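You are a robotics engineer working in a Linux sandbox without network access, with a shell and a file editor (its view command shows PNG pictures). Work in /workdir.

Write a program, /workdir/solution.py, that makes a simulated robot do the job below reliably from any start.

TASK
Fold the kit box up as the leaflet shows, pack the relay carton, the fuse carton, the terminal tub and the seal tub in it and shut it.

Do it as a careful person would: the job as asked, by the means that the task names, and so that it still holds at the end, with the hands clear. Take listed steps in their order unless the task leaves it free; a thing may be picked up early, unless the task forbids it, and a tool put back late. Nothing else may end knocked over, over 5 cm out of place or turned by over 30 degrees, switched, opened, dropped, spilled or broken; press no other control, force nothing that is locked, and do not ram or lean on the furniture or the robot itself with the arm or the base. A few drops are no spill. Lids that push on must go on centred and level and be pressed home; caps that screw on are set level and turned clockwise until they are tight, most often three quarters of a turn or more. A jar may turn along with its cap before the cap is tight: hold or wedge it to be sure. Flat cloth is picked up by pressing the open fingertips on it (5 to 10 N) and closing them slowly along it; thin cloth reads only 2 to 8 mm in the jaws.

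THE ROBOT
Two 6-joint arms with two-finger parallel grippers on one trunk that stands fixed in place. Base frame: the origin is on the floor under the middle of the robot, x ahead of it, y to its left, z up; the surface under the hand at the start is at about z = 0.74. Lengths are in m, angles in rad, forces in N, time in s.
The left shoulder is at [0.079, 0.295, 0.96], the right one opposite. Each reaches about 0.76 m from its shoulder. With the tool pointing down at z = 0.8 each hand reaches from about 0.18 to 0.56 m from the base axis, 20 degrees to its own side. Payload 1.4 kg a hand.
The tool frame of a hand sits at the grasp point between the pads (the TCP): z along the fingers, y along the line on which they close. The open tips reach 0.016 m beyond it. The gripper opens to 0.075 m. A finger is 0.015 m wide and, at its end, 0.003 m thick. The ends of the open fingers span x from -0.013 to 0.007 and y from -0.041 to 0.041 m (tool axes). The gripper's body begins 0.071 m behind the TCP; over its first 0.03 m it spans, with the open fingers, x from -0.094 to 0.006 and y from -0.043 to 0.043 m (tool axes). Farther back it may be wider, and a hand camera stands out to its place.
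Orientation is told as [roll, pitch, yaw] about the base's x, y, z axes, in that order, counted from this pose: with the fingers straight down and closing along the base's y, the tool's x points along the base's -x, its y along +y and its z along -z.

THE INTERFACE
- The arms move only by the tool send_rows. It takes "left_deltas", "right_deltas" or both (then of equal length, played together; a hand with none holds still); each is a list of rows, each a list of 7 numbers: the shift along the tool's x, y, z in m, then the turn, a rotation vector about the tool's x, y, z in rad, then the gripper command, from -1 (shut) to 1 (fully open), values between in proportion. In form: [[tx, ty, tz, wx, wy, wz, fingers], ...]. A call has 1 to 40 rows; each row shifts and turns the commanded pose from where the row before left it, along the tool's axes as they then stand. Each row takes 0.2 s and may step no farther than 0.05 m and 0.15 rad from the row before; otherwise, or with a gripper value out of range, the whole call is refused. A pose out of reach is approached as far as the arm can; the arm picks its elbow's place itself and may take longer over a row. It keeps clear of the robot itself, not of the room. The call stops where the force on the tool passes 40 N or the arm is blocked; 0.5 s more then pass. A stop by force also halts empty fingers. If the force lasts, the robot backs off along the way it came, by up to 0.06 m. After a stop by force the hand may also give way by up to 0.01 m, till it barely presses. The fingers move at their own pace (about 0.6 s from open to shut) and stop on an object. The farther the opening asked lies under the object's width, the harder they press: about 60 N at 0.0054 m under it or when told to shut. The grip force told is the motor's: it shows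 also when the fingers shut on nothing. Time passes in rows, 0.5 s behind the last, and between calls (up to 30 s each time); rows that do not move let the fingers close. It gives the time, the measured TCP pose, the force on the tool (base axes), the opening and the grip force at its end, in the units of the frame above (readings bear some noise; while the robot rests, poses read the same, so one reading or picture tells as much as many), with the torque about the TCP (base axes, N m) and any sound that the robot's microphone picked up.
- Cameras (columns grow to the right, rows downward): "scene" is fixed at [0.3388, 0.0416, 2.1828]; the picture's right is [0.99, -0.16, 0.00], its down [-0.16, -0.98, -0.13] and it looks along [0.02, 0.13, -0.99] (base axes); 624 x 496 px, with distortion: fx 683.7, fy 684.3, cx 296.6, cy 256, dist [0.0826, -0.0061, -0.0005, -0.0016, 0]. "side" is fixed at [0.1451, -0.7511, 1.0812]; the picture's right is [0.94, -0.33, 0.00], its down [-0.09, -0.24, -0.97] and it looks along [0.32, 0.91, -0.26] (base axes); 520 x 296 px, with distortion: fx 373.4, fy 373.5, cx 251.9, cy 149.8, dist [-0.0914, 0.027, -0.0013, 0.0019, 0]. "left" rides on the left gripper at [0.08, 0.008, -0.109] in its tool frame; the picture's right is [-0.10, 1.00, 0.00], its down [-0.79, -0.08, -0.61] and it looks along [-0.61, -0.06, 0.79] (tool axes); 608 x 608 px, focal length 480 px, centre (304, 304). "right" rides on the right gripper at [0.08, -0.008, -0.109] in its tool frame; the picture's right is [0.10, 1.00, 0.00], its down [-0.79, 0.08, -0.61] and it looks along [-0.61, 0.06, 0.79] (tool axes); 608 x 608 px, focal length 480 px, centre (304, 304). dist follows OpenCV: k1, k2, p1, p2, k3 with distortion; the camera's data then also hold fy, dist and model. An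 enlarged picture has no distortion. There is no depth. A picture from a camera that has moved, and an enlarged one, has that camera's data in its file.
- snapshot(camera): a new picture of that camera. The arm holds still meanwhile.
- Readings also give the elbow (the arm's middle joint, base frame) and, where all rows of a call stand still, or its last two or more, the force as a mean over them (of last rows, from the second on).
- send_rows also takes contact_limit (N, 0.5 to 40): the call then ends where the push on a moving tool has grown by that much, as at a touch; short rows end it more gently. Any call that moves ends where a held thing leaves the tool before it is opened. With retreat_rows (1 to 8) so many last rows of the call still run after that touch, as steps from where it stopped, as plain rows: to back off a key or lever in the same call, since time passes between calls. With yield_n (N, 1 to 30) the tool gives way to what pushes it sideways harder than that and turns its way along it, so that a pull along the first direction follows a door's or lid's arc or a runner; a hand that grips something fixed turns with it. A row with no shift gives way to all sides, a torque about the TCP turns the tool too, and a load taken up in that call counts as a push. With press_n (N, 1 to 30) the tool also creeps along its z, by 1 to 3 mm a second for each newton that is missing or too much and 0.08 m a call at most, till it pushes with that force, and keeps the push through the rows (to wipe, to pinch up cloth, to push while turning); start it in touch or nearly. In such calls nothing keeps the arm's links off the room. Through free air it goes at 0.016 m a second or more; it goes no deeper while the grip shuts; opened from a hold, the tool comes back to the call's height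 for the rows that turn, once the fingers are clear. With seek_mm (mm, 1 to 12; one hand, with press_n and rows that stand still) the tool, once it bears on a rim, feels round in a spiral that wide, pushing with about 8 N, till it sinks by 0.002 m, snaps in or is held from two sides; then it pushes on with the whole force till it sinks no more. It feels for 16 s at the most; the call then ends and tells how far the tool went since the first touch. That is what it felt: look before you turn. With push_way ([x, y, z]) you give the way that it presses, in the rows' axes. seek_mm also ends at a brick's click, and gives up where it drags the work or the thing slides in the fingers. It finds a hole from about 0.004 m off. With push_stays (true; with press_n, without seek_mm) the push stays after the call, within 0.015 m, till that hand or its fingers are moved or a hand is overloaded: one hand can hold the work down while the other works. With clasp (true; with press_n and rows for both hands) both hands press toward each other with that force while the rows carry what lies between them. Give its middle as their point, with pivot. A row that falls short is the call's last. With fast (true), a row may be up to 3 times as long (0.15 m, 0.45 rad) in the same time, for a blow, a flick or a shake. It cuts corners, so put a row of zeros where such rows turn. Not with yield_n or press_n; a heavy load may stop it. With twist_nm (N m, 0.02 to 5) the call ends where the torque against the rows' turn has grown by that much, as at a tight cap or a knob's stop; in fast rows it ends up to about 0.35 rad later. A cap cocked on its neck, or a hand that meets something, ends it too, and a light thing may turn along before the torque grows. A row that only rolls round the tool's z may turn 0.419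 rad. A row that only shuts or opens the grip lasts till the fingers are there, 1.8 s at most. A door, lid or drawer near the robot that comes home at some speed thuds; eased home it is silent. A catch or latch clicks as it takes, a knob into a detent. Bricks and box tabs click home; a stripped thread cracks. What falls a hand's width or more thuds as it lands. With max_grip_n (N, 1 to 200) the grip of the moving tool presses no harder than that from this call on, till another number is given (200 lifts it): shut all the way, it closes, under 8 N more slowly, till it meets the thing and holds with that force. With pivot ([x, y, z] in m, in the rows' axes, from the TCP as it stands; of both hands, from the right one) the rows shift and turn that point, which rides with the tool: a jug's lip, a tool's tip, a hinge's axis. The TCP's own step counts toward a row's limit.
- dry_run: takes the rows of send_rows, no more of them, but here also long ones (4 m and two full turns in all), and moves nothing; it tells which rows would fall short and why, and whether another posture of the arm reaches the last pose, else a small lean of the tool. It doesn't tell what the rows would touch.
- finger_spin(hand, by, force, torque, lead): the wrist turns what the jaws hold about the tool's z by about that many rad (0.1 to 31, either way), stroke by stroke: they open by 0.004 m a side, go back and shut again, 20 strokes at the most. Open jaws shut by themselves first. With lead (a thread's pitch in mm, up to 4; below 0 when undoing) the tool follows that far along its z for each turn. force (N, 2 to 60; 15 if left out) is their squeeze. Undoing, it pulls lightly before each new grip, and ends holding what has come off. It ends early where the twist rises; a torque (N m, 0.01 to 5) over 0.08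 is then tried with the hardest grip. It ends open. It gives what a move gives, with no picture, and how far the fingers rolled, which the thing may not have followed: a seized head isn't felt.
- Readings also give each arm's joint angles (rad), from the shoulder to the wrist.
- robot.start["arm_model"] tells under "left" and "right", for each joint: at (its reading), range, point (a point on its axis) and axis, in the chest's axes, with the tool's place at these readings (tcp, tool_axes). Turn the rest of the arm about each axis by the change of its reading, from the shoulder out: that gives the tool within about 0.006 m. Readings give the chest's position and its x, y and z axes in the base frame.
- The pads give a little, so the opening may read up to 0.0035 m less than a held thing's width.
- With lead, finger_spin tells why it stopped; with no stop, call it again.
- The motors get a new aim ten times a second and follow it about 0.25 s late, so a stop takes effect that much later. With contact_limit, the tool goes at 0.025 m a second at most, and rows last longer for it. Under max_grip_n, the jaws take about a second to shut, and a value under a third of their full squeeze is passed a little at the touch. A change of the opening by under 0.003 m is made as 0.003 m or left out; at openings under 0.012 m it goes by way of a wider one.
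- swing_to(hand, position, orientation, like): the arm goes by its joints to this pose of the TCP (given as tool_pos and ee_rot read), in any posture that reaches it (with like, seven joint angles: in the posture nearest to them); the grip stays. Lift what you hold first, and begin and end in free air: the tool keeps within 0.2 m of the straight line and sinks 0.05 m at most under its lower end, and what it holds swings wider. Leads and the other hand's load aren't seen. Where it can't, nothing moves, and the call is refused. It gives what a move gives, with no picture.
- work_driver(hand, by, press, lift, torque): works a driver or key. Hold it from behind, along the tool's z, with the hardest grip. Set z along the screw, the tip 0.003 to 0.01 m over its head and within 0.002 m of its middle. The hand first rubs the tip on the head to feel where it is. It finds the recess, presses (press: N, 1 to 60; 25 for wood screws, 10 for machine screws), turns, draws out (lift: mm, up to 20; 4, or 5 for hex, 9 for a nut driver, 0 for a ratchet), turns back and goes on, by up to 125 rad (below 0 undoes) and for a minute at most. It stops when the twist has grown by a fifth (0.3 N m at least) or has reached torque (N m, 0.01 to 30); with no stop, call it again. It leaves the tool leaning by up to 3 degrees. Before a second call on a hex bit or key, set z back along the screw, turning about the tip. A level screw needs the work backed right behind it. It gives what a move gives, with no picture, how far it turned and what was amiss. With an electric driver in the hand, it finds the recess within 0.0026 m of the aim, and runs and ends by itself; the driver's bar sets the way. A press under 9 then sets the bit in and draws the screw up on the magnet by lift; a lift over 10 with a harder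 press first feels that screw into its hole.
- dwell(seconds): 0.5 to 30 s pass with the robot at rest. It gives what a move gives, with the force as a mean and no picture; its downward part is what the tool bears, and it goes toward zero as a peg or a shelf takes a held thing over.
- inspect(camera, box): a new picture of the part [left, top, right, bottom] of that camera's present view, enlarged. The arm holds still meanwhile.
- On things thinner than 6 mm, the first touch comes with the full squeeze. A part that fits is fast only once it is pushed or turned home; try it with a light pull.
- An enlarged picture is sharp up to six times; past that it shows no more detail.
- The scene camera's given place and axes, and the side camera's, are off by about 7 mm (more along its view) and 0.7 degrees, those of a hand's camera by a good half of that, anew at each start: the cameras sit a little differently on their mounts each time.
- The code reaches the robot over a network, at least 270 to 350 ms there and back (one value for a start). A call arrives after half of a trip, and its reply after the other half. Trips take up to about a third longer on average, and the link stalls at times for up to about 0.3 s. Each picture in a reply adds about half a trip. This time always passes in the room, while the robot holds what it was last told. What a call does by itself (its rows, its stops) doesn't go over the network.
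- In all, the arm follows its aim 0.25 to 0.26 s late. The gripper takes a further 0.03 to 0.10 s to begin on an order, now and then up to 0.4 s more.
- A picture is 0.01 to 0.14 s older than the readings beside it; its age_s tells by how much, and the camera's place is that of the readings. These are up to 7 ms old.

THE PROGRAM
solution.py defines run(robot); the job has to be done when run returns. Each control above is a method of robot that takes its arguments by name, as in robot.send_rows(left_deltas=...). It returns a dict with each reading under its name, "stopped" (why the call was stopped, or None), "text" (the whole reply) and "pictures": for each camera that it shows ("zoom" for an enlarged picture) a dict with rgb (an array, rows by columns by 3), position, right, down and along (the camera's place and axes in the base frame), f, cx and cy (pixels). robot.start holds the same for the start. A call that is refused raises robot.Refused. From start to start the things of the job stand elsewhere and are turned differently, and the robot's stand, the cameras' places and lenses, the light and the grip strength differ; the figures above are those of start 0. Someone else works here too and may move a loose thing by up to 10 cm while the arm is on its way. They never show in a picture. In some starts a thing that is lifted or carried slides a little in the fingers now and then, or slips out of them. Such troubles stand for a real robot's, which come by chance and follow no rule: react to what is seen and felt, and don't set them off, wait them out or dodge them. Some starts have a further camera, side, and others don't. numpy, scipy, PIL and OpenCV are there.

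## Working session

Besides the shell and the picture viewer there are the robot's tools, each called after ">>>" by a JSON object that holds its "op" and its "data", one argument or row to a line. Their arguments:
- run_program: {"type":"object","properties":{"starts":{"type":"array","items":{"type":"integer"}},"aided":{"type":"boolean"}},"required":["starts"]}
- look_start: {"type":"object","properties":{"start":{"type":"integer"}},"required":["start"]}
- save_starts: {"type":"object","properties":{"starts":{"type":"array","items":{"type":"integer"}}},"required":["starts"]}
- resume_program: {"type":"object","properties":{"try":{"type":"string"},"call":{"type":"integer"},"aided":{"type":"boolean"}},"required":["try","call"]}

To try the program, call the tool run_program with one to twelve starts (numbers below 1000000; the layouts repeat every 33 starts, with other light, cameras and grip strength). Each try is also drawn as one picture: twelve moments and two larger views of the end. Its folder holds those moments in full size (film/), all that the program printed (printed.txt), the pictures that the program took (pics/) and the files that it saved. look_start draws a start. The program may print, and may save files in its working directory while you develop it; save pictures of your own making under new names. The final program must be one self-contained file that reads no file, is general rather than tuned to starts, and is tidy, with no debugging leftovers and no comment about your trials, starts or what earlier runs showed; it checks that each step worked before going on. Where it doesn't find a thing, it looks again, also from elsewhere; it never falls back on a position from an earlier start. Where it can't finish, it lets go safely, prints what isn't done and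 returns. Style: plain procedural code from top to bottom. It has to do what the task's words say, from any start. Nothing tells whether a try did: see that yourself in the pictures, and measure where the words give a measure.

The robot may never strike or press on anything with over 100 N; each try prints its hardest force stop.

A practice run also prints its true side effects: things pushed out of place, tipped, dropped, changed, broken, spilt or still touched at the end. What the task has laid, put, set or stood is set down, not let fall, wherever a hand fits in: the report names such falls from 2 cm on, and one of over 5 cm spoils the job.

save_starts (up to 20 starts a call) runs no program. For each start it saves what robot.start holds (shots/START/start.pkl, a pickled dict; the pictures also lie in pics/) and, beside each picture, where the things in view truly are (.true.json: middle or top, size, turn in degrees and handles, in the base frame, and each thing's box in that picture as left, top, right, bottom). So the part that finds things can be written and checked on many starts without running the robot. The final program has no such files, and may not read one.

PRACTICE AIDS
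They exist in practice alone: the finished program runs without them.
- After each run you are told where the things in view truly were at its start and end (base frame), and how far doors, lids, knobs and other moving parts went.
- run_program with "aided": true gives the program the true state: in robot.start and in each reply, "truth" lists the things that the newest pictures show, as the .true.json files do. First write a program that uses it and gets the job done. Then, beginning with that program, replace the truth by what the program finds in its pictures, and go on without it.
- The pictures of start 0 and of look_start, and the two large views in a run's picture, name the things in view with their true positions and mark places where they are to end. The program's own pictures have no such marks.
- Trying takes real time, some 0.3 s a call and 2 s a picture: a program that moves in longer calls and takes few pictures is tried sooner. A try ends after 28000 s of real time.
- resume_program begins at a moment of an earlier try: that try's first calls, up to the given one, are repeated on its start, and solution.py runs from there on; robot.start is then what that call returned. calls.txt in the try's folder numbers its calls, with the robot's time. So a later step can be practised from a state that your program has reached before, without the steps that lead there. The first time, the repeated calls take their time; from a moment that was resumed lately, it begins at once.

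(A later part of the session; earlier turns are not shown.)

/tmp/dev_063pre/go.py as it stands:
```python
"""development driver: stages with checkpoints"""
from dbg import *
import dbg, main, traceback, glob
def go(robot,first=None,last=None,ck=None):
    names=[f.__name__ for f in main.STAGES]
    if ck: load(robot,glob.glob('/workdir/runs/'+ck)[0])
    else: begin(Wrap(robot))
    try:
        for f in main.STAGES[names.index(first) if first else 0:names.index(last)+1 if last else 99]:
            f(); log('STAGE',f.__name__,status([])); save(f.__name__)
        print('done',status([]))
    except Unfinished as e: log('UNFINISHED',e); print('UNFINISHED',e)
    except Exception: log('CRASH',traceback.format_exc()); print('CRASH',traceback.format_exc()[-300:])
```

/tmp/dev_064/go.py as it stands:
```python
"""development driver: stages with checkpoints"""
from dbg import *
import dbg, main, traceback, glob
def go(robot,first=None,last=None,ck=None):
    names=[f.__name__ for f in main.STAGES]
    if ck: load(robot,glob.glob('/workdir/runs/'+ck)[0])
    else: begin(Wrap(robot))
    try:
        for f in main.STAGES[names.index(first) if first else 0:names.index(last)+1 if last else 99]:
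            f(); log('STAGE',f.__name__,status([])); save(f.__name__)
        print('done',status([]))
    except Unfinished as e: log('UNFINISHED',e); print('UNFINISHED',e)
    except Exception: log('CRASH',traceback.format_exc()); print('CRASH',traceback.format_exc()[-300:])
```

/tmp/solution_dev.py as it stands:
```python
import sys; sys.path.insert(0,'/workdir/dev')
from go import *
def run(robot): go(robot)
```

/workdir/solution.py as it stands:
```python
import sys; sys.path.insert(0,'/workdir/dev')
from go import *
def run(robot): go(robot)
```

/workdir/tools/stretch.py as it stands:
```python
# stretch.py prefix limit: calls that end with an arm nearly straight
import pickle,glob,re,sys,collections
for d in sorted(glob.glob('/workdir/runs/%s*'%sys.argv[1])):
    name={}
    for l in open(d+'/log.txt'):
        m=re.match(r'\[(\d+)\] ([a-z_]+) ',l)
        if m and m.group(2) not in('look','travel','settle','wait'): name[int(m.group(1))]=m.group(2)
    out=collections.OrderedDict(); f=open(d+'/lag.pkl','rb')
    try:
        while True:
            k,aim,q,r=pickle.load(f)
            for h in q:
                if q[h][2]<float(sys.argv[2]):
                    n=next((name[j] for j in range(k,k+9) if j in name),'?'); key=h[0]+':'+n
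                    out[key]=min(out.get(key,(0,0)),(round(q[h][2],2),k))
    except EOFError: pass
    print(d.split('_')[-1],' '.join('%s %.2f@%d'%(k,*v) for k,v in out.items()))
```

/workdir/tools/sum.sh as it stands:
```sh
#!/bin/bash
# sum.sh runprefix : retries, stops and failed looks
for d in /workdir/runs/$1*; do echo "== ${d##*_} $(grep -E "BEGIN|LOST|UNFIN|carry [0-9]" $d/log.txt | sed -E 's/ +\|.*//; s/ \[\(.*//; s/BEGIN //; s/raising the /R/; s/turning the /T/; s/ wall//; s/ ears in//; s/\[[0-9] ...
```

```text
truly, at the start (base frame, m): kit box middle [0.449, 0.027, 0.741], turned -107.0 degrees; relay carton middle [0.457, 0.205, 0.755], turned -33.0 degrees; kit box inside top [0.451, 0.026, 0.743], turned -107.0 degrees; fuse carton middle [0.367, 0.242, 0.75], turned -13.0 degrees; terminal tub middle [0.333, -0.176, 0.753], turned 36.0 degrees; seal tub middle [0.541, -0.216, 0.751], turned -82.0 degrees; kit box right front ear middle [0.331, -0.05, 0.741], turned to -0.0 degrees (shut 90.0, open 0.0); kit box right side middle [0.417, -0.077, 0.741], turned to 0.0 degrees (shut 90.0, open 0.0); kit box inner wall middle [0.318, 0.067, 0.741], turned to -0.0 degrees (shut 90.0, open 0.0); kit box front wall middle [0.365, 0.053, 0.741], turned to -0.0 degrees (shut 90.0, open 0.0); kit box wall top middle [0.341, 0.06, 0.741], turned to -0.0 degrees (shut 90.0, open 0.0); kit box left front ear middle [0.395, 0.157, 0.741], turned to -0.0 degrees (shut 90.0, open 0.0); kit box right back ear middle [0.501, -0.102, 0.741], turned to 0.0 degrees (shut 90.0, open 0.0); kit box left side middle [0.481, 0.13, 0.741], turned to 0.0 degrees (shut 90.0, open 0.0); kit box back wall middle [0.534, 0.001, 0.741], turned to -0.0 degrees (shut 90.0, open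 0.0); kit box right lid wing middle [0.587, -0.118, 0.741], turned to 0.0 degrees (shut 90.0, open 0.0)
truly, at the end (base frame, m): kit box middle [0.377, 0.008, 0.741], turned -92.0 degrees; relay carton middle [0.402, 0.044, 0.758], turned -91.0 degrees; kit box inside top [0.379, 0.008, 0.743], turned -92.0 degrees; fuse carton middle [0.355, 0.046, 0.753], turned -92.0 degrees; seal tub middle [0.352, -0.015, 0.754], turned -32.0 degrees; kit box left front ear middle [0.316, 0.069, 0.763], turned to 89.5 degrees (shut 90.0, open 0.0); kit box left side middle [0.38, 0.095, 0.763], turned to 89.0 degrees (shut 90.0, open 0.0); kit box right front ear middle [0.312, -0.05, 0.763], turned to 89.5 degrees (shut 90.0, open 0.0); kit box left lid wing middle [0.384, 0.087, 0.769], turned to 98.1 degrees (shut 90.0, open 0.0); kit box right side middle [0.375, -0.079, 0.763], turned to 89.0 degrees (shut 90.0, open 0.0); kit box right lid wing middle [0.379, -0.072, 0.769], turned to 96.8 degrees (shut 90.0, open 0.0); kit box wall top middle [0.314, 0.01, 0.785], turned to 79.1 degrees (shut 90.0, open 0.0); kit box front wall middle [0.311, 0.01, 0.763], turned to 89.4 degrees (shut 90.0, open 0.0); kit box lid flap middle [0.322, 0.01, 0.769], turned to 87.0 degrees (shut 90.0, open 0.0); kit box inner wall middle [0.318, 0.01, 0.765], turned to 99.8 degrees (shut 90.0, open 0.0); kit box left back ear middle [0.443, 0.068, 0.763], turned to 89.4 degrees (shut 90.0, open 0.0)
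truly, parts that move: kit box right front ear turns from 90 (shut) to 0 (open) degrees: -0 at the start, -17.2 to 143.1 on the way, 89.5 at the end; kit box right side turns from 90 (shut) to 0 (open) degrees: 0 at the start, 0 to 142.1 on the way, 89 at the end; kit box inner wall turns from 90 (shut) to 0 (open) degrees: -0 at the start, -0 to 111 on the way, 99.8 at the end; kit box front wall turns from 90 (shut) to 0 (open) degrees: -0 at the start, -0 to 92.2 on the way, 89.4 at the end; kit box wall top turns from 90 (shut) to 0 (open) degrees: -0 at the start, -0 to 97.8 on the way, 79.1 at the end; kit box left front ear turns from 90 (shut) to 0 (open) degrees: -0 at the start, -16.6 to 142.6 on the way, 89.5 at the end; kit box right back ear turns from 90 (shut) to 0 (open) degrees: 0 at the start, -17.2 to 156.3 on the way, 89.5 at the end; kit box left side turns from 90 (shut) to 0 (open) degrees: 0 at the start, 0 to 141.9 on the way, 89 at the end
The box is folded, packed and shut.

start 129: the program ran to its end; ended at 922 s after 409 calls; force stops 1, the hardest at 40 N; side effects: none; picture: runs/090_start129/film.png
truly, at the start (base frame, m): kit box middle [0.37, -0.126, 0.741], turned -115.0 degrees; relay carton middle [0.413, 0.096, 0.755], turned 112.0 degrees; kit box inside top [0.372, -0.127, 0.743], turned -115.0 degrees; fuse carton middle [0.271, 0.19, 0.75], turned -34.0 degrees; terminal tub middle [0.327, -0.334, 0.753], turned -169.0 degrees; seal tub middle [0.354, -0.423, 0.751], turned -105.0 degrees; kit box left front ear middle [0.335, 0.01, 0.741], turned to -0.0 degrees (shut 90.0, open 0.0); kit box inner wall middle [0.246, -0.067, 0.741], turned to 0.0 degrees (shut 90.0, open 0.0); kit box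 wall top middle [0.268, -0.077, 0.741], turned to -0.0 degrees (shut 90.0, open 0.0); kit box front wall middle [0.291, -0.088, 0.741], turned to -0.0 degrees (shut 90.0, open 0.0); kit box right side middle [0.324, -0.224, 0.741], turned to 0.0 degrees (shut 90.0, open 0.0); kit box right front ear middle [0.243, -0.185, 0.741], turned to -0.0 degrees (shut 90.0, open 0.0); kit box left side middle [0.417, -0.028, 0.741], turned to 0.0 degrees (shut 90.0, open 0.0); kit box right back ear middle [0.403, -0.261, 0.741], turned to 0.0 degrees (shut 90.0, open 0.0); kit box right lid wing middle [0.486, -0.289, 0.741], turned to 0.0 degrees (shut 90.0, open 0.0); kit box back wall middle [0.45, -0.164, 0.741], turned to -0.0 degrees (shut 90.0, open 0.0)
truly, at the end (base frame, m): kit box middle [0.386, -0.012, 0.742], turned -92.0 degrees; relay carton middle [0.428, 0.323, 0.755], turned -175.0 degrees; kit box inside top [0.388, -0.012, 0.743], turned -92.0 degrees; fuse carton middle [0.408, 0.249, 0.75], turned -7.0 degrees; terminal tub middle [0.352, -0.503, 0.753], turned -114.0 degrees; seal tub middle [0.278, -0.575, 0.751], turned -70.0 degrees; kit box left front ear middle [0.325, 0.05, 0.762], turned to 89.6 degrees (shut 90.0, open 0.0); kit box right front ear middle [0.321, -0.068, 0.763], turned to 89.6 degrees (shut 90.0, open 0.0); kit box right side middle [0.383, -0.098, 0.763], turned to 90.4 degrees (shut 90.0, open 0.0); kit box left side middle [0.39, 0.074, 0.763], turned to 91.8 degrees (shut 90.0, open 0.0); kit box wall top middle [0.323, -0.009, 0.785], turned to 80.3 degrees (shut 90.0, open 0.0); kit box front wall middle [0.32, -0.009, 0.763], turned to 89.4 degrees (shut 90.0, open 0.0); kit box inner wall middle [0.327, -0.009,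 0.764], turned to 98.6 degrees (shut 90.0, open 0.0); kit box right lid wing middle [0.5, -0.114, 0.834], turned to 1.5 degrees (shut 90.0, open 0.0); kit box left lid wing middle [0.508, 0.082, 0.834], turned to 0.1 degrees (shut 90.0, open 0.0); kit box right back ear middle [0.448, -0.076, 0.763], turned to 88.8 degrees (shut 90.0, open 0.0)
truly, parts that move: kit box left front ear turns from 90 (shut) to 0 (open) degrees: -0 at the start, -37.2 to 146.2 on the way, 89.6 at the end; kit box inner wall turns from 90 (shut) to 0 (open) degrees: 0 at the start, 0 to 110.6 on the way, 98.6 at the end; kit box wall top turns from 90 (shut) to 0 (open) degrees: -0 at the start, -0 to 98 on the way, 80.3 at the end; kit box front wall turns from 90 (shut) to 0 (open) degrees: -0 at the start, -0 to 91 on the way, 89.4 at the end; kit box right side turns from 90 (shut) to 0 (open) degrees: 0 at the start, -0.1 to 144.7 on the way, 90.4 at the end; kit box right front ear turns from 90 (shut) to 0 (open) degrees: -0 at the start, -24.4 to 140 on the way, 89.6 at the end; kit box left side turns from 90 (shut) to 0 (open) degrees: 0 at the start, -0.1 to 148.6 on the way, 91.8 at the end; kit box right back ear turns from 90 (shut) to 0 (open) degrees: 0 at the start, -24.3 to 152.8 on the way, 88.8 at the end
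Stopped: folding the wings and the flap did not work. Not done: folding the wings and the flap, packing the box, shutting the box.

start 130: the program ran to its end; ended at 1111 s after 485 calls; force stops 0; side effects: none; picture: runs/090_start130/film.png
truly, at the start (base frame, m): kit box middle [0.449, -0.089, 0.741], turned -93.0 degrees; relay carton middle [0.554, 0.172, 0.755], turned -77.0 degrees; kit box inside top [0.451, -0.089, 0.743], turned -93.0 degrees; fuse carton middle [0.398, 0.132, 0.75], turned 155.0 degrees; terminal tub middle [0.496, -0.476, 0.753], turned -68.0 degrees; seal tub middle [0.479, -0.356, 0.751], turned -120.0 degrees; kit box right front ear middle [0.352, -0.191, 0.741], turned to -0.0 degrees (shut 90.0, open 0.0); kit box right side middle [0.442, -0.197, 0.741], turned to 0.0 degrees (shut 90.0, open 0.0); kit box wall top middle [0.336, -0.082, 0.741], turned to -0.0 degrees (shut 90.0, open 0.0); kit box inner wall middle [0.312, -0.08, 0.741], turned to -0.0 degrees (shut 90.0, open 0.0); kit box front wall middle [0.361, -0.083, 0.741], turned to -0.0 degrees (shut 90.0, open 0.0); kit box right back ear middle [0.53, -0.202, 0.741], turned to 0.0 degrees (shut 90.0, open 0.0); kit box back wall middle [0.537, -0.094, 0.741], turned to -0.0 degrees (shut 90.0, open 0.0); kit box left front ear middle [0.365, 0.024, 0.741], turned to -0.0 degrees (shut 90.0, open 0.0); kit box left side middle [0.456, 0.019, 0.741], turned to 0.0 degrees (shut 90.0, open 0.0); kit box right lid wing middle [0.617, -0.197, 0.741], turned to 0.0 degrees (shut 90.0, open 0.0)
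truly, at the end (base frame, m): kit box middle [0.387, 0.003, 0.741], turned -94.0 degrees; relay carton middle [0.413, 0.044, 0.758], turned -94.0 degrees; kit box inside top [0.388, 0.003, 0.743], turned -94.0 degrees; fuse carton middle [0.366, 0.038, 0.753], turned 86.0 degrees; terminal tub middle [0.403, -0.044, 0.756], turned 141.0 degrees; seal tub middle [0.362, -0.016, 0.754], turned 57.0 degrees; kit box left front ear middle [0.327, 0.067, 0.763], turned to 89.5 degrees (shut 90.0, open 0.0); kit box right front ear middle [0.319, -0.052, 0.763], turned to 89.5 degrees (shut 90.0, open 0.0); kit box left side middle [0.392, 0.09, 0.763], turned to 89.0 degrees (shut 90.0, open 0.0); kit box right side middle [0.381, -0.084, 0.763], turned to 89.0 degrees (shut 90.0, open 0.0); kit box left lid wing middle [0.396, 0.083, 0.769], turned to 96.7 degrees (shut 90.0, open 0.0); kit box right lid wing middle [0.386, -0.078, 0.769], turned to 93.4 degrees (shut 90.0, open 0.0); kit box wall top middle [0.323, 0.007, 0.785], turned to 79.0 degrees (shut 90.0, open 0.0); kit box front wall middle [0.32, 0.007, 0.763], turned to 89.4 degrees (shut 90.0, open 0.0); kit box lid flap middle [0.331, 0.007, 0.768], turned to 87.2 degrees (shut 90.0, open 0.0); kit box inner wall middle [0.327, 0.007, 0.765], turned to 99.8 degrees (shut 90.0, open 0.0)
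truly, parts that move: kit box right front ear turns from 90 (shut) to 0 (open) degrees: -0 at the start, -22.3 to 147.2 on the way, 89.5 at the end; kit box right side turns from 90 (shut) to 0 (open) degrees: 0 at the start, 0 to 143.9 on the way, 89 at the end; kit box wall top turns from 90 (shut) to 0 (open) degrees: -0 at the start, -0 to 98.4 on the way, 79 at the end; kit box inner wall turns from 90 (shut) to 0 (open) degrees: -0 at the start, -0 to 109.5 on the way, 99.8 at the end; kit box front wall turns from 90 (shut) to 0 (open) degrees: -0 at the start, -0 to 91 on the way, 89.4 at the end; kit box right back ear turns from 90 (shut) to 0 (open) degrees: 0 at the start, -22.2 to 155.5 on the way, 89.3 at the end; kit box back wall turns from 90 (shut) to 0 (open) degrees: -0 at the start, -0.4 to 90.7 on the way, 87.3 at the end; kit box left front ear turns from 90 (shut) to 0 (open) degrees: -0 at the start, -26.6 to 138.5 on the way, 89.5 at the end
The box is folded, packed and shut.

start 124: the program ran to its end; ended at 1091 s after 475 calls; force stops 0; side effects: none; picture: runs/090_start124/film.png
truly, at the start (base frame, m): kit box middle [0.471, 0.041, 0.741], turned -94.0 degrees; relay carton middle [0.504, 0.287, 0.755], turned 21.0 degrees; kit box inside top [0.473, 0.041, 0.743], turned -94.0 degrees; fuse carton middle [0.42, 0.232, 0.75], turned 161.0 degrees; terminal tub middle [0.626, -0.196, 0.753], turned 57.0 degrees; seal tub middle [0.54, -0.163, 0.751], turned 83.0 degrees; kit box left front ear middle [0.389, 0.156, 0.741], turned to -0.0 degrees (shut 90.0, open 0.0); kit box wall top middle [0.358, 0.05, 0.741], turned to -0.0 degrees (shut 90.0, open 0.0); kit box inner wall middle [0.334,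 0.052, 0.741], turned to 0.0 degrees (shut 90.0, open 0.0); kit box front wall middle [0.383, 0.048, 0.741], turned to -0.0 degrees (shut 90.0, open 0.0); kit box left side middle [0.479, 0.149, 0.741], turned to 0.0 degrees (shut 90.0, open 0.0); kit box left back ear middle [0.566, 0.142, 0.741], turned to 0.0 degrees (shut 90.0, open 0.0); kit box right front ear middle [0.373, -0.06, 0.741], turned to -0.0 degrees (shut 90.0, open 0.0); kit box back wall middle [0.559, 0.035, 0.741], turned to -0.0 degrees (shut 90.0, open 0.0); kit box right side middle [0.463, -0.066, 0.741], turned to 0.0 degrees (shut 90.0, open 0.0); kit box left lid wing middle [0.652, 0.126, 0.741], turned to 0.0 degrees (shut 90.0, open 0.0)
truly, at the end (base frame, m): kit box middle [0.378, -0.004, 0.741], turned -93.0 degrees; relay carton middle [0.403, 0.031, 0.758], turned -90.0 degrees; kit box inside top [0.38, -0.004, 0.743], turned -93.0 degrees; fuse carton middle [0.356, 0.031, 0.753], turned 86.0 degrees; terminal tub middle [0.399, -0.05, 0.756], turned -133.0 degrees; seal tub middle [0.354, -0.023, 0.754], turned -10.0 degrees; kit box left front ear middle [0.318, 0.059, 0.763], turned to 89.5 degrees (shut 90.0, open 0.0); kit box right front ear middle [0.311, -0.06, 0.763], turned to 89.5 degrees (shut 90.0, open 0.0); kit box right side middle [0.373, -0.091, 0.763], turned to 89.0 degrees (shut 90.0, open 0.0); kit box left side middle [0.383, 0.083, 0.763], turned to 89.0 degrees (shut 90.0, open 0.0); kit box right lid wing middle [0.378, -0.085, 0.769], turned to 94.5 degrees (shut 90.0, open 0.0); kit box left lid wing middle [0.387, 0.076, 0.769], turned to 96.3 degrees (shut 90.0, open 0.0); kit box wall top middle [0.315, -0.001, 0.785], turned to 77.8 degrees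 (shut 90.0, open 0.0); kit box front wall middle [0.311, 0.0, 0.763], turned to 89.5 degrees (shut 90.0, open 0.0); kit box lid flap middle [0.323, -0.001, 0.769], turned to 87.0 degrees (shut 90.0, open 0.0); kit box inner wall middle [0.318, -0.001, 0.765], turned to 101.0 degrees (shut 90.0, open 0.0)
truly, parts that move: kit box left front ear turns from 90 (shut) to 0 (open) degrees: -0 at the start, -27.7 to 147 on the way, 89.5 at the end; kit box wall top turns from 90 (shut) to 0 (open) degrees: -0 at the start, -0 to 86.7 on the way, 77.8 at the end; kit box inner wall turns from 90 (shut) to 0 (open) degrees: 0 at the start, 0 to 110.3 on the way, 101 at the end; kit box front wall turns from 90 (shut) to 0 (open) degrees: -0 at the start, -0 to 92.4 on the way, 89.5 at the end; kit box left side turns from 90 (shut) to 0 (open) degrees: 0 at the start, -0.1 to 145.9 on the way, 89 at the end; kit box left back ear turns from 90 (shut) to 0 (open) degrees: 0 at the start, -27.6 to 157.5 on the way, 89.5 at the end; kit box right front ear turns from 90 (shut) to 0 (open) degrees: -0 at the start, -20.6 to 139.2 on the way, 89.5 at the end; kit box back wall turns from 90 (shut) to 0 (open) degrees: -0 at the start, -0.4 to 90.6 on the way, 87 at the end
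The box is folded, packed and shut.

start 122: the program ran to its end; ended at 1170 s after 510 calls; force stops 0; side effects: none; picture: runs/090_start122/film.png
truly, at the start (base frame, m): kit box middle [0.423, 0.029, 0.741], turned -113.0 degrees; relay carton middle [0.249, 0.201, 0.755], turned -45.0 degrees; kit box inside top [0.424, 0.029, 0.743], turned -113.0 degrees; fuse carton middle [0.412, 0.371, 0.75], turned 13.0 degrees; terminal tub middle [0.438, -0.219, 0.753], turned 116.0 degrees; seal tub middle [0.313, -0.192, 0.751], turned 69.0 degrees; kit box inner wall middle [0.296, 0.083, 0.741], turned to 0.0 degrees (shut 90.0, open 0.0); kit box wall top middle [0.319, 0.073, 0.741], turned to -0.0 degrees (shut 90.0, open 0.0); kit box front wall middle [0.341, 0.064, 0.741], turned to -0.0 degrees (shut 90.0, open 0.0); kit box right front ear middle [0.298, -0.035, 0.741], turned to -0.0 degrees (shut 90.0, open 0.0); kit box left front ear middle [0.381, 0.164, 0.741], turned to -0.0 degrees (shut 90.0, open 0.0); kit box right side middle [0.381, -0.07, 0.741], turned to 0.0 degrees (shut 90.0, open 0.0); kit box left side middle [0.465, 0.129, 0.741], turned to 0.0 degrees (shut 90.0, open 0.0); kit box back wall middle [0.504, -0.005, 0.741], turned to -0.0 degrees (shut 90.0, open 0.0); kit box right back ear middle [0.462, -0.104, 0.741], turned to 0.0 degrees (shut 90.0, open 0.0); kit box left back ear middle [0.545, 0.095, 0.741], turned to 0.0 degrees (shut 90.0, open 0.0)
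truly, at the end (base frame, m): kit box middle [0.382, 0.008, 0.741], turned -92.0 degrees; relay carton middle [0.405, 0.044, 0.758], turned -92.0 degrees; kit box inside top [0.383, 0.008, 0.743], turned -92.0 degrees; fuse carton middle [0.358, 0.045, 0.753], turned -92.0 degrees; terminal tub middle [0.402, -0.037, 0.756], turned 30.0 degrees; seal tub middle [0.359, -0.012, 0.754], turned -50.0 degrees; kit box left front ear middle [0.321, 0.07, 0.763], turned to 89.5 degrees (shut 90.0, open 0.0); kit box right front ear middle [0.316, -0.049, 0.763], turned to 89.5 degrees (shut 90.0, open 0.0); kit box right side middle [0.378, -0.079, 0.763], turned to 89.0 degrees (shut 90.0, open 0.0); kit box left side middle [0.385, 0.095, 0.763], turned to 89.0 degrees (shut 90.0, open 0.0); kit box right lid wing middle [0.383, -0.072, 0.769], turned to 97.6 degrees (shut 90.0, open 0.0); kit box left lid wing middle [0.389, 0.088, 0.769], turned to 96.7 degrees (shut 90.0, open 0.0); kit box wall top middle [0.318, 0.01, 0.785], turned to 79.8 degrees (shut 90.0, open 0.0); kit box front wall middle [0.315, 0.011, 0.763], turned to 89.4 degrees (shut 90.0, open 0.0); kit box lid flap middle [0.326, 0.01, 0.769], turned to 87.1 degrees (shut 90.0, open 0.0); kit box inner wall middle [0.322, 0.01, 0.765], turned to 99.1 degrees (shut 90.0, open 0.0)
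truly, parts that move: kit box inner wall turns from 90 (shut) to 0 (open) degrees: 0 at the start, 0 to 108.8 on the way, 99.1 at the end; kit box wall top turns from 90 (shut) to 0 (open) degrees: -0 at the start, -0 to 98.3 on the way, 79.8 at the end; kit box front wall turns from 90 (shut) to 0 (open) degrees: -0 at the start, -0 to 91.1 on the way, 89.4 at the end; kit box right front ear turns from 90 (shut) to 0 (open) degrees: -0 at the start, -25.6 to 145 on the way, 89.5 at the end; kit box left front ear turns from 90 (shut) to 0 (open) degrees: -0 at the start, -27.9 to 142.1 on the way, 89.5 at the end; kit box right side turns from 90 (shut) to 0 (open) degrees: 0 at the start, -0.1 to 145.2 on the way, 89 at the end; kit box left side turns from 90 (shut) to 0 (open) degrees: 0 at the start, 0 to 146.5 on the way, 89 at the end; kit box back wall turns from 90 (shut) to 0 (open) degrees: -0 at the start, -0.4 to 90.6 on the way, 87 at the end
The box is folded, packed and shut.

start 116: the program ran to its end; ended at 1166 s after 486 calls; force stops 0; side effects: none; picture: runs/090_start116/film.png
truly, at the start (base frame, m): kit box middle [0.509, -0.171, 0.741], turned -92.0 degrees; relay carton middle [0.469, 0.066, 0.755], turned 62.0 degrees; kit box inside top [0.51, -0.171, 0.743], turned -92.0 degrees; fuse carton middle [0.34, 0.031, 0.75], turned 94.0 degrees; terminal tub middle [0.418, -0.348, 0.753], turned 27.0 degrees; seal tub middle [0.516, -0.498, 0.751], turned -157.0 degrees; kit box left front ear middle [0.422, -0.061, 0.741], turned to -0.0 degrees (shut 90.0, open 0.0); kit box right front ear middle [0.415, -0.276, 0.741], turned to -0.0 degrees (shut 90.0, open 0.0); kit box inner wall middle [0.371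, -0.167, 0.741], turned to 0.0 degrees (shut 90.0, open 0.0); kit box wall top middle [0.396, -0.168, 0.741], turned to -0.0 degrees (shut 90.0, open 0.0); kit box front wall middle [0.42, -0.169, 0.741], turned to -0.0 degrees (shut 90.0, open 0.0); kit box right side middle [0.506, -0.279, 0.741], turned to 0.0 degrees (shut 90.0, open 0.0); kit box left side middle [0.512, -0.063, 0.741], turned to 0.0 degrees (shut 90.0, open 0.0); kit box right back ear middle [0.593, -0.282, 0.741], turned to 0.0 degrees (shut 90.0, open 0.0); kit box left back ear middle [0.599, -0.066, 0.741], turned to 0.0 degrees (shut 90.0, open 0.0); kit box back wall middle [0.597, -0.174, 0.741], turned to -0.0 degrees (shut 90.0, open 0.0)
truly, at the end (base frame, m): kit box middle [0.376, 0.001, 0.741], turned -93.0 degrees; relay carton middle [0.4, 0.039, 0.758], turned 87.0 degrees; kit box inside top [0.378, 0.001, 0.743], turned -93.0 degrees; fuse carton middle [0.353, 0.039, 0.753], turned 87.0 degrees; terminal tub middle [0.396, -0.045, 0.756], turned -37.0 degrees; kit box left front ear middle [0.316, 0.064, 0.763], turned to 89.5 degrees (shut 90.0, open 0.0); kit box right front ear middle [0.31, -0.055, 0.763], turned to 89.5 degrees (shut 90.0, open 0.0); kit box right side middle [0.372, -0.086, 0.763], turned to 89.0 degrees (shut 90.0, open 0.0); kit box right lid wing middle [0.377, -0.079, 0.769], turned to 96.8 degrees (shut 90.0, open 0.0); kit box left side middle [0.381, 0.088, 0.763], turned to 89.0 degrees (shut 90.0, open 0.0); kit box left lid wing middle [0.385, 0.081, 0.769], turned to 96.5 degrees (shut 90.0, open 0.0); kit box wall top middle [0.313, 0.004, 0.785], turned to 79.4 degrees (shut 90.0, open 0.0); kit box front wall middle [0.31, 0.005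, 0.763], turned to 89.4 degrees (shut 90.0, open 0.0); kit box lid flap middle [0.321, 0.004, 0.769], turned to 87.0 degrees (shut 90.0, open 0.0); kit box inner wall middle [0.317, 0.004, 0.765], turned to 99.4 degrees (shut 90.0, open 0.0); kit box right back ear middle [0.437, -0.064, 0.763], turned to 89.4 degrees (shut 90.0, open 0.0)
truly, parts that move: kit box left front ear turns from 90 (shut) to 0 (open) degrees: -0 at the start, -26.1 to 144.1 on the way, 89.5 at the end; kit box right front ear turns from 90 (shut) to 0 (open) degrees: -0 at the start, -14.9 to 143.4 on the way, 89.5 at the end; kit box inner wall turns from 90 (shut) to 0 (open) degrees: 0 at the start, 0 to 110.2 on the way, 99.4 at the end; kit box wall top turns from 90 (shut) to 0 (open) degrees: -0 at the start, -0 to 98.4 on the way, 79.4 at the end; kit box front wall turns from 90 (shut) to 0 (open) degrees: -0 at the start, -0 to 92.4 on the way, 89.4 at the end; kit box right side turns from 90 (shut) to 0 (open) degrees: 0 at the start, 0 to 141.5 on the way, 89 at the end; kit box left side turns from 90 (shut) to 0 (open) degrees: 0 at the start, 0 to 145.3 on the way, 89 at the end; kit box right back ear turns from 90 (shut) to 0 (open) degrees: 0 at the start, -14.9 to 153.9 on the way, 89.4 at the end
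The box is folded, packed and shut.
```

```bash
cd /workdir; cp solution.py /workdir/dev/sol_090.txt
ls runs/090_start129 runs/090_start129/pics | head -20; ls runs/090_start129/pics | wc -l; tail -45 runs/090_start129/calls.txt | cut -c1-100 | tr '\n' ';'; ls runs/090_start129/pics | tail -14 | tr '\n' ' '; cp /tmp/solution_dev.py solution.py
```

```text
runs/090_start129:
calls.txt
film
film.png
pics
printed.txt
solution.py

runs/090_start129/pics:
000_left.json
000_left.png
000_right.json
000_right.png
000_scene.json
000_scene.png
000_side.json
000_side.png
004_scene.json
004_scene.png
005_scene.json
220
365 832.9 s send_rows;366 834.1 s send_rows;367 836.0 s send_rows;368 837.6 s send_rows;369 839.5 s send_rows;370 841.1 s send_rows;371 843.0 s send_rows;372 847.2 s send_rows;373 848.7 s send_rows;374 850.1 s send_rows;375 850.4 s inspect;376 856.3 s send_rows;377 856.6 s snapshot;378 861.2 s send_rows;379 862.5 s send_rows;380 864.3 s send_rows;381 866.1 s send_rows;382 868.0 s send_rows;383 869.6 s send_rows;384 871.2 s send_rows;385 875.5 s send_rows;386 876.9 s send_rows;387 878.4 s send_rows;388 878.8 s inspect;389 884.6 s send_rows;390 885.0 s snapshot;391 887.2 s send_rows;392 888.4 s send_rows;393 890.3 s send_rows;394 891.9 s send_rows;395 893.8 s send_rows;396 895.4 s send_rows;397 897.0 s send_rows;398 901.3 s send_rows;399 902.7 s send_rows;400 904.2 s send_rows;401 904.5 s inspect;402 906.4 s send_rows;403 907.6 s send_rows;404 909.5 s send_rows;405 911.2 s send_rows;406 913.0 s send_rows;407 914.7 s send_rows;408 917.9 s send_rows;409 921.4 s send_rows;408_zoom.json 408_zoom.png 410_left.json 410_left.png 422_zoom.json 422_zoom.png 424_left.json 424_left.png 436_zoom.json 436_zoom.png 438_left.json 438_left.png 449_zoom.json 449_zoom.png 
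```

>>> {"op": "run_program", "data": {
  "starts": [120,129],
  "aided": true
}}

```text
start 120: the program ran to its end; ended at 622 s after 251 calls; force stops 1, the hardest at 40 N; side effects: none; picture: runs/091_start120/film.png
truly, at the start (base frame, m): kit box middle [0.379, -0.038, 0.741], turned -118.0 degrees; relay carton middle [0.502, 0.129, 0.755], turned 65.0 degrees; kit box inside top [0.381, -0.039, 0.743], turned -118.0 degrees; fuse carton middle [0.385, 0.182, 0.75], turned 23.0 degrees; terminal tub middle [0.269, -0.25, 0.753], turned -143.0 degrees; seal tub middle [0.399, -0.343, 0.751], turned -73.0 degrees; kit box right side middle [0.329, -0.134, 0.741], turned to 0.0 degrees (shut 90.0, open 0.0); kit box right back ear middle [0.407, -0.174, 0.741], turned to 0.0 degrees (shut 90.0, open 0.0); kit box right front ear middle [0.249, -0.092, 0.741], turned to -0.0 degrees (shut 90.0, open 0.0); kit box right lid wing middle [0.488, -0.205, 0.741], turned to 0.0 degrees (shut 90.0, open 0.0); kit box back wall middle [0.458, -0.079, 0.741], turned to -0.0 degrees (shut 90.0, open 0.0); kit box lid middle [0.531, -0.117, 0.741], turned to -0.0 degrees (shut 90.0, open 0.0); kit box front wall middle [0.301, 0.003, 0.741], turned to -0.0 degrees (shut 90.0, open 0.0); kit box wall top middle [0.279, 0.015, 0.741], turned to -0.0 degrees (shut 90.0, open 0.0); kit box inner wall middle [0.257, 0.026, 0.741], turned to 0.0 degrees (shut 90.0, open 0.0); kit box lid flap middle [0.601, -0.154, 0.741], turned to 0.0 degrees (shut 90.0, open 0.0)
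truly, at the end (base frame, m): kit box middle [0.38, -0.144, 0.742], turned -103.0 degrees; relay carton middle [0.417, 0.4, 0.755], turned -163.0 degrees; kit box inside top [0.382, -0.144, 0.743], turned -103.0 degrees; fuse carton middle [0.434, 0.239, 0.75], turned -9.0 degrees; terminal tub middle [0.49, -0.497, 0.753], turned -73.0 degrees; seal tub middle [0.42, -0.586, 0.751], turned -24.0 degrees; kit box right front ear middle [0.272, -0.214, 0.763], turned to -9.1 degrees (shut 90.0, open 0.0); kit box right side middle [0.361, -0.23, 0.763], turned to 85.6 degrees (shut 90.0, open 0.0); kit box wall top middle [0.269, -0.119, 0.742], turned to 0.0 degrees (shut 90.0, open 0.0); kit box inner wall middle [0.246, -0.114, 0.742], turned to 0.0 degrees (shut 90.0, open 0.0); kit box front wall middle [0.294, -0.125, 0.742], turned to 0.0 degrees (shut 90.0, open 0.0); kit box right back ear middle [0.445, -0.253, 0.763], turned to -9.2 degrees (shut 90.0, open 0.0); kit box left front ear middle [0.313, -0.031, 0.762], turned to -9.9 degrees (shut 90.0, open 0.0); kit box back wall middle [0.466, -0.163, 0.741], turned to -0.0 degrees (shut 90.0, open 0.0); kit box left side middle [0.4, -0.056, 0.763], turned to 79.5 degrees (shut 90.0, open 0.0); kit box right lid wing middle [0.528, -0.277, 0.742], turned to 0.0 degrees (shut 90.0, open 0.0)
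truly, parts that move: kit box right side turns from 90 (shut) to 0 (open) degrees: 0 at the start, -0.2 to 143.6 on the way, 85.6 at the end; kit box right back ear turns from 90 (shut) to 0 (open) degrees: 0 at the start, -21.5 to 0.7 on the way, -9.2 at the end; kit box right front ear turns from 90 (shut) to 0 (open) degrees: -0 at the start, -21.6 to -0 on the way, -9.1 at the end; kit box right lid wing turns from 90 (shut) to 0 (open) degrees: 0 at the start, 0 to 0 on the way, 0 at the end; kit box back wall turns from 90 (shut) to 0 (open) degrees: -0 at the start, -0.3 to -0 on the way, -0 at the end; kit box lid turns from 90 (shut) to 0 (open) degrees: -0 at the start, -0 to 0.2 on the way, 0 at the end; kit box front wall turns from 90 (shut) to 0 (open) degrees: -0 at the start, -0 to -0 on the way, 0 at the end; kit box wall top turns from 90 (shut) to 0 (open) degrees: -0 at the start, -0 to -0 on the way, 0 at the end
UNFINISHED turning the left ears in did not work

start 129: the program ran to its end; ended at 1229 s after 535 calls; force stops 0; side effects: none; picture: runs/091_start129/film.png
truly, at the start (base frame, m): kit box middle [0.37, -0.126, 0.741], turned -115.0 degrees; relay carton middle [0.413, 0.096, 0.755], turned 112.0 degrees; kit box inside top [0.372, -0.127, 0.743], turned -115.0 degrees; fuse carton middle [0.271, 0.19, 0.75], turned -34.0 degrees; terminal tub middle [0.327, -0.334, 0.753], turned -169.0 degrees; seal tub middle [0.354, -0.423, 0.751], turned -105.0 degrees; kit box left front ear middle [0.335, 0.01, 0.741], turned to -0.0 degrees (shut 90.0, open 0.0); kit box inner wall middle [0.246, -0.067, 0.741], turned to 0.0 degrees (shut 90.0, open 0.0); kit box wall top middle [0.268, -0.077, 0.741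], turned to -0.0 degrees (shut 90.0, open 0.0); kit box front wall middle [0.291, -0.088, 0.741], turned to -0.0 degrees (shut 90.0, open 0.0); kit box right side middle [0.324, -0.224, 0.741], turned to 0.0 degrees (shut 90.0, open 0.0); kit box right front ear middle [0.243, -0.185, 0.741], turned to -0.0 degrees (shut 90.0, open 0.0); kit box left side middle [0.417, -0.028, 0.741], turned to 0.0 degrees (shut 90.0, open 0.0); kit box right back ear middle [0.403, -0.261, 0.741], turned to 0.0 degrees (shut 90.0, open 0.0); kit box right lid wing middle [0.486, -0.289, 0.741], turned to 0.0 degrees (shut 90.0, open 0.0); kit box back wall middle [0.45, -0.164, 0.741], turned to -0.0 degrees (shut 90.0, open 0.0)
truly, at the end (base frame, m): kit box middle [0.379, -0.011, 0.741], turned -94.0 degrees; relay carton middle [0.405, 0.029, 0.758], turned 89.0 degrees; kit box inside top [0.381, -0.011, 0.743], turned -94.0 degrees; fuse carton middle [0.357, 0.027, 0.753], turned -94.0 degrees; terminal tub middle [0.398, -0.057, 0.756], turned 87.0 degrees; seal tub middle [0.355, -0.029, 0.754], turned 103.0 degrees; kit box left front ear middle [0.319, 0.053, 0.763], turned to 89.5 degrees (shut 90.0, open 0.0); kit box right front ear middle [0.312, -0.067, 0.763], turned to 89.5 degrees (shut 90.0, open 0.0); kit box right side middle [0.373, -0.098, 0.763], turned to 89.0 degrees (shut 90.0, open 0.0); kit box right lid wing middle [0.378, -0.092, 0.769], turned to 94.8 degrees (shut 90.0, open 0.0); kit box left side middle [0.385, 0.076, 0.763], turned to 89.0 degrees (shut 90.0, open 0.0); kit box left lid wing middle [0.388, 0.069, 0.769], turned to 96.3 degrees (shut 90.0, open 0.0); kit box wall top middle [0.316, -0.007, 0.785], turned to 79.7 degrees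 (shut 90.0, open 0.0); kit box front wall middle [0.312, -0.007, 0.763], turned to 89.4 degrees (shut 90.0, open 0.0); kit box lid flap middle [0.324, -0.008, 0.768], turned to 86.9 degrees (shut 90.0, open 0.0); kit box inner wall middle [0.319, -0.007, 0.765], turned to 99.2 degrees (shut 90.0, open 0.0)
truly, parts that move: kit box left front ear turns from 90 (shut) to 0 (open) degrees: -0 at the start, -26.8 to 144.5 on the way, 89.5 at the end; kit box inner wall turns from 90 (shut) to 0 (open) degrees: 0 at the start, 0 to 111 on the way, 99.2 at the end; kit box wall top turns from 90 (shut) to 0 (open) degrees: -0 at the start, -0 to 98 on the way, 79.7 at the end; kit box front wall turns from 90 (shut) to 0 (open) degrees: -0 at the start, -0 to 90.7 on the way, 89.4 at the end; kit box right side turns from 90 (shut) to 0 (open) degrees: 0 at the start, 0 to 145.2 on the way, 89 at the end; kit box right front ear turns from 90 (shut) to 0 (open) degrees: -0 at the start, -25.7 to 148 on the way, 89.5 at the end; kit box left side turns from 90 (shut) to 0 (open) degrees: 0 at the start, -0.1 to 145.6 on the way, 89 at the end; kit box right back ear turns from 90 (shut) to 0 (open) degrees: 0 at the start, -25.7 to 155.3 on the way, 89.5 at the end
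done  | rside=89 lside=89 rfe=90 lfe=90 front=89 top=80 inner=99 rwing=95 lwing=96 flap=87 (379 -11 741 y-94 t0)
```

```bash
cd /workdir; tools/sum.sh 091; python tools/stretch.py 091 -1.0
```

```text
== start120 c8/8 Rright Rleft Tleft Tleft Tleft UNFINISHED Tleft did not work 
[168] STOPPED stopped (left hand): the force on the tool passed its limit at 40 N (the readings are 
== start129 c4/4 Rright Rleft Tleft Tright roll mv Rfront Rlid mv W shut 
start120 l:push_side -1.27@167
start129 l:push_side -1.16@180
```

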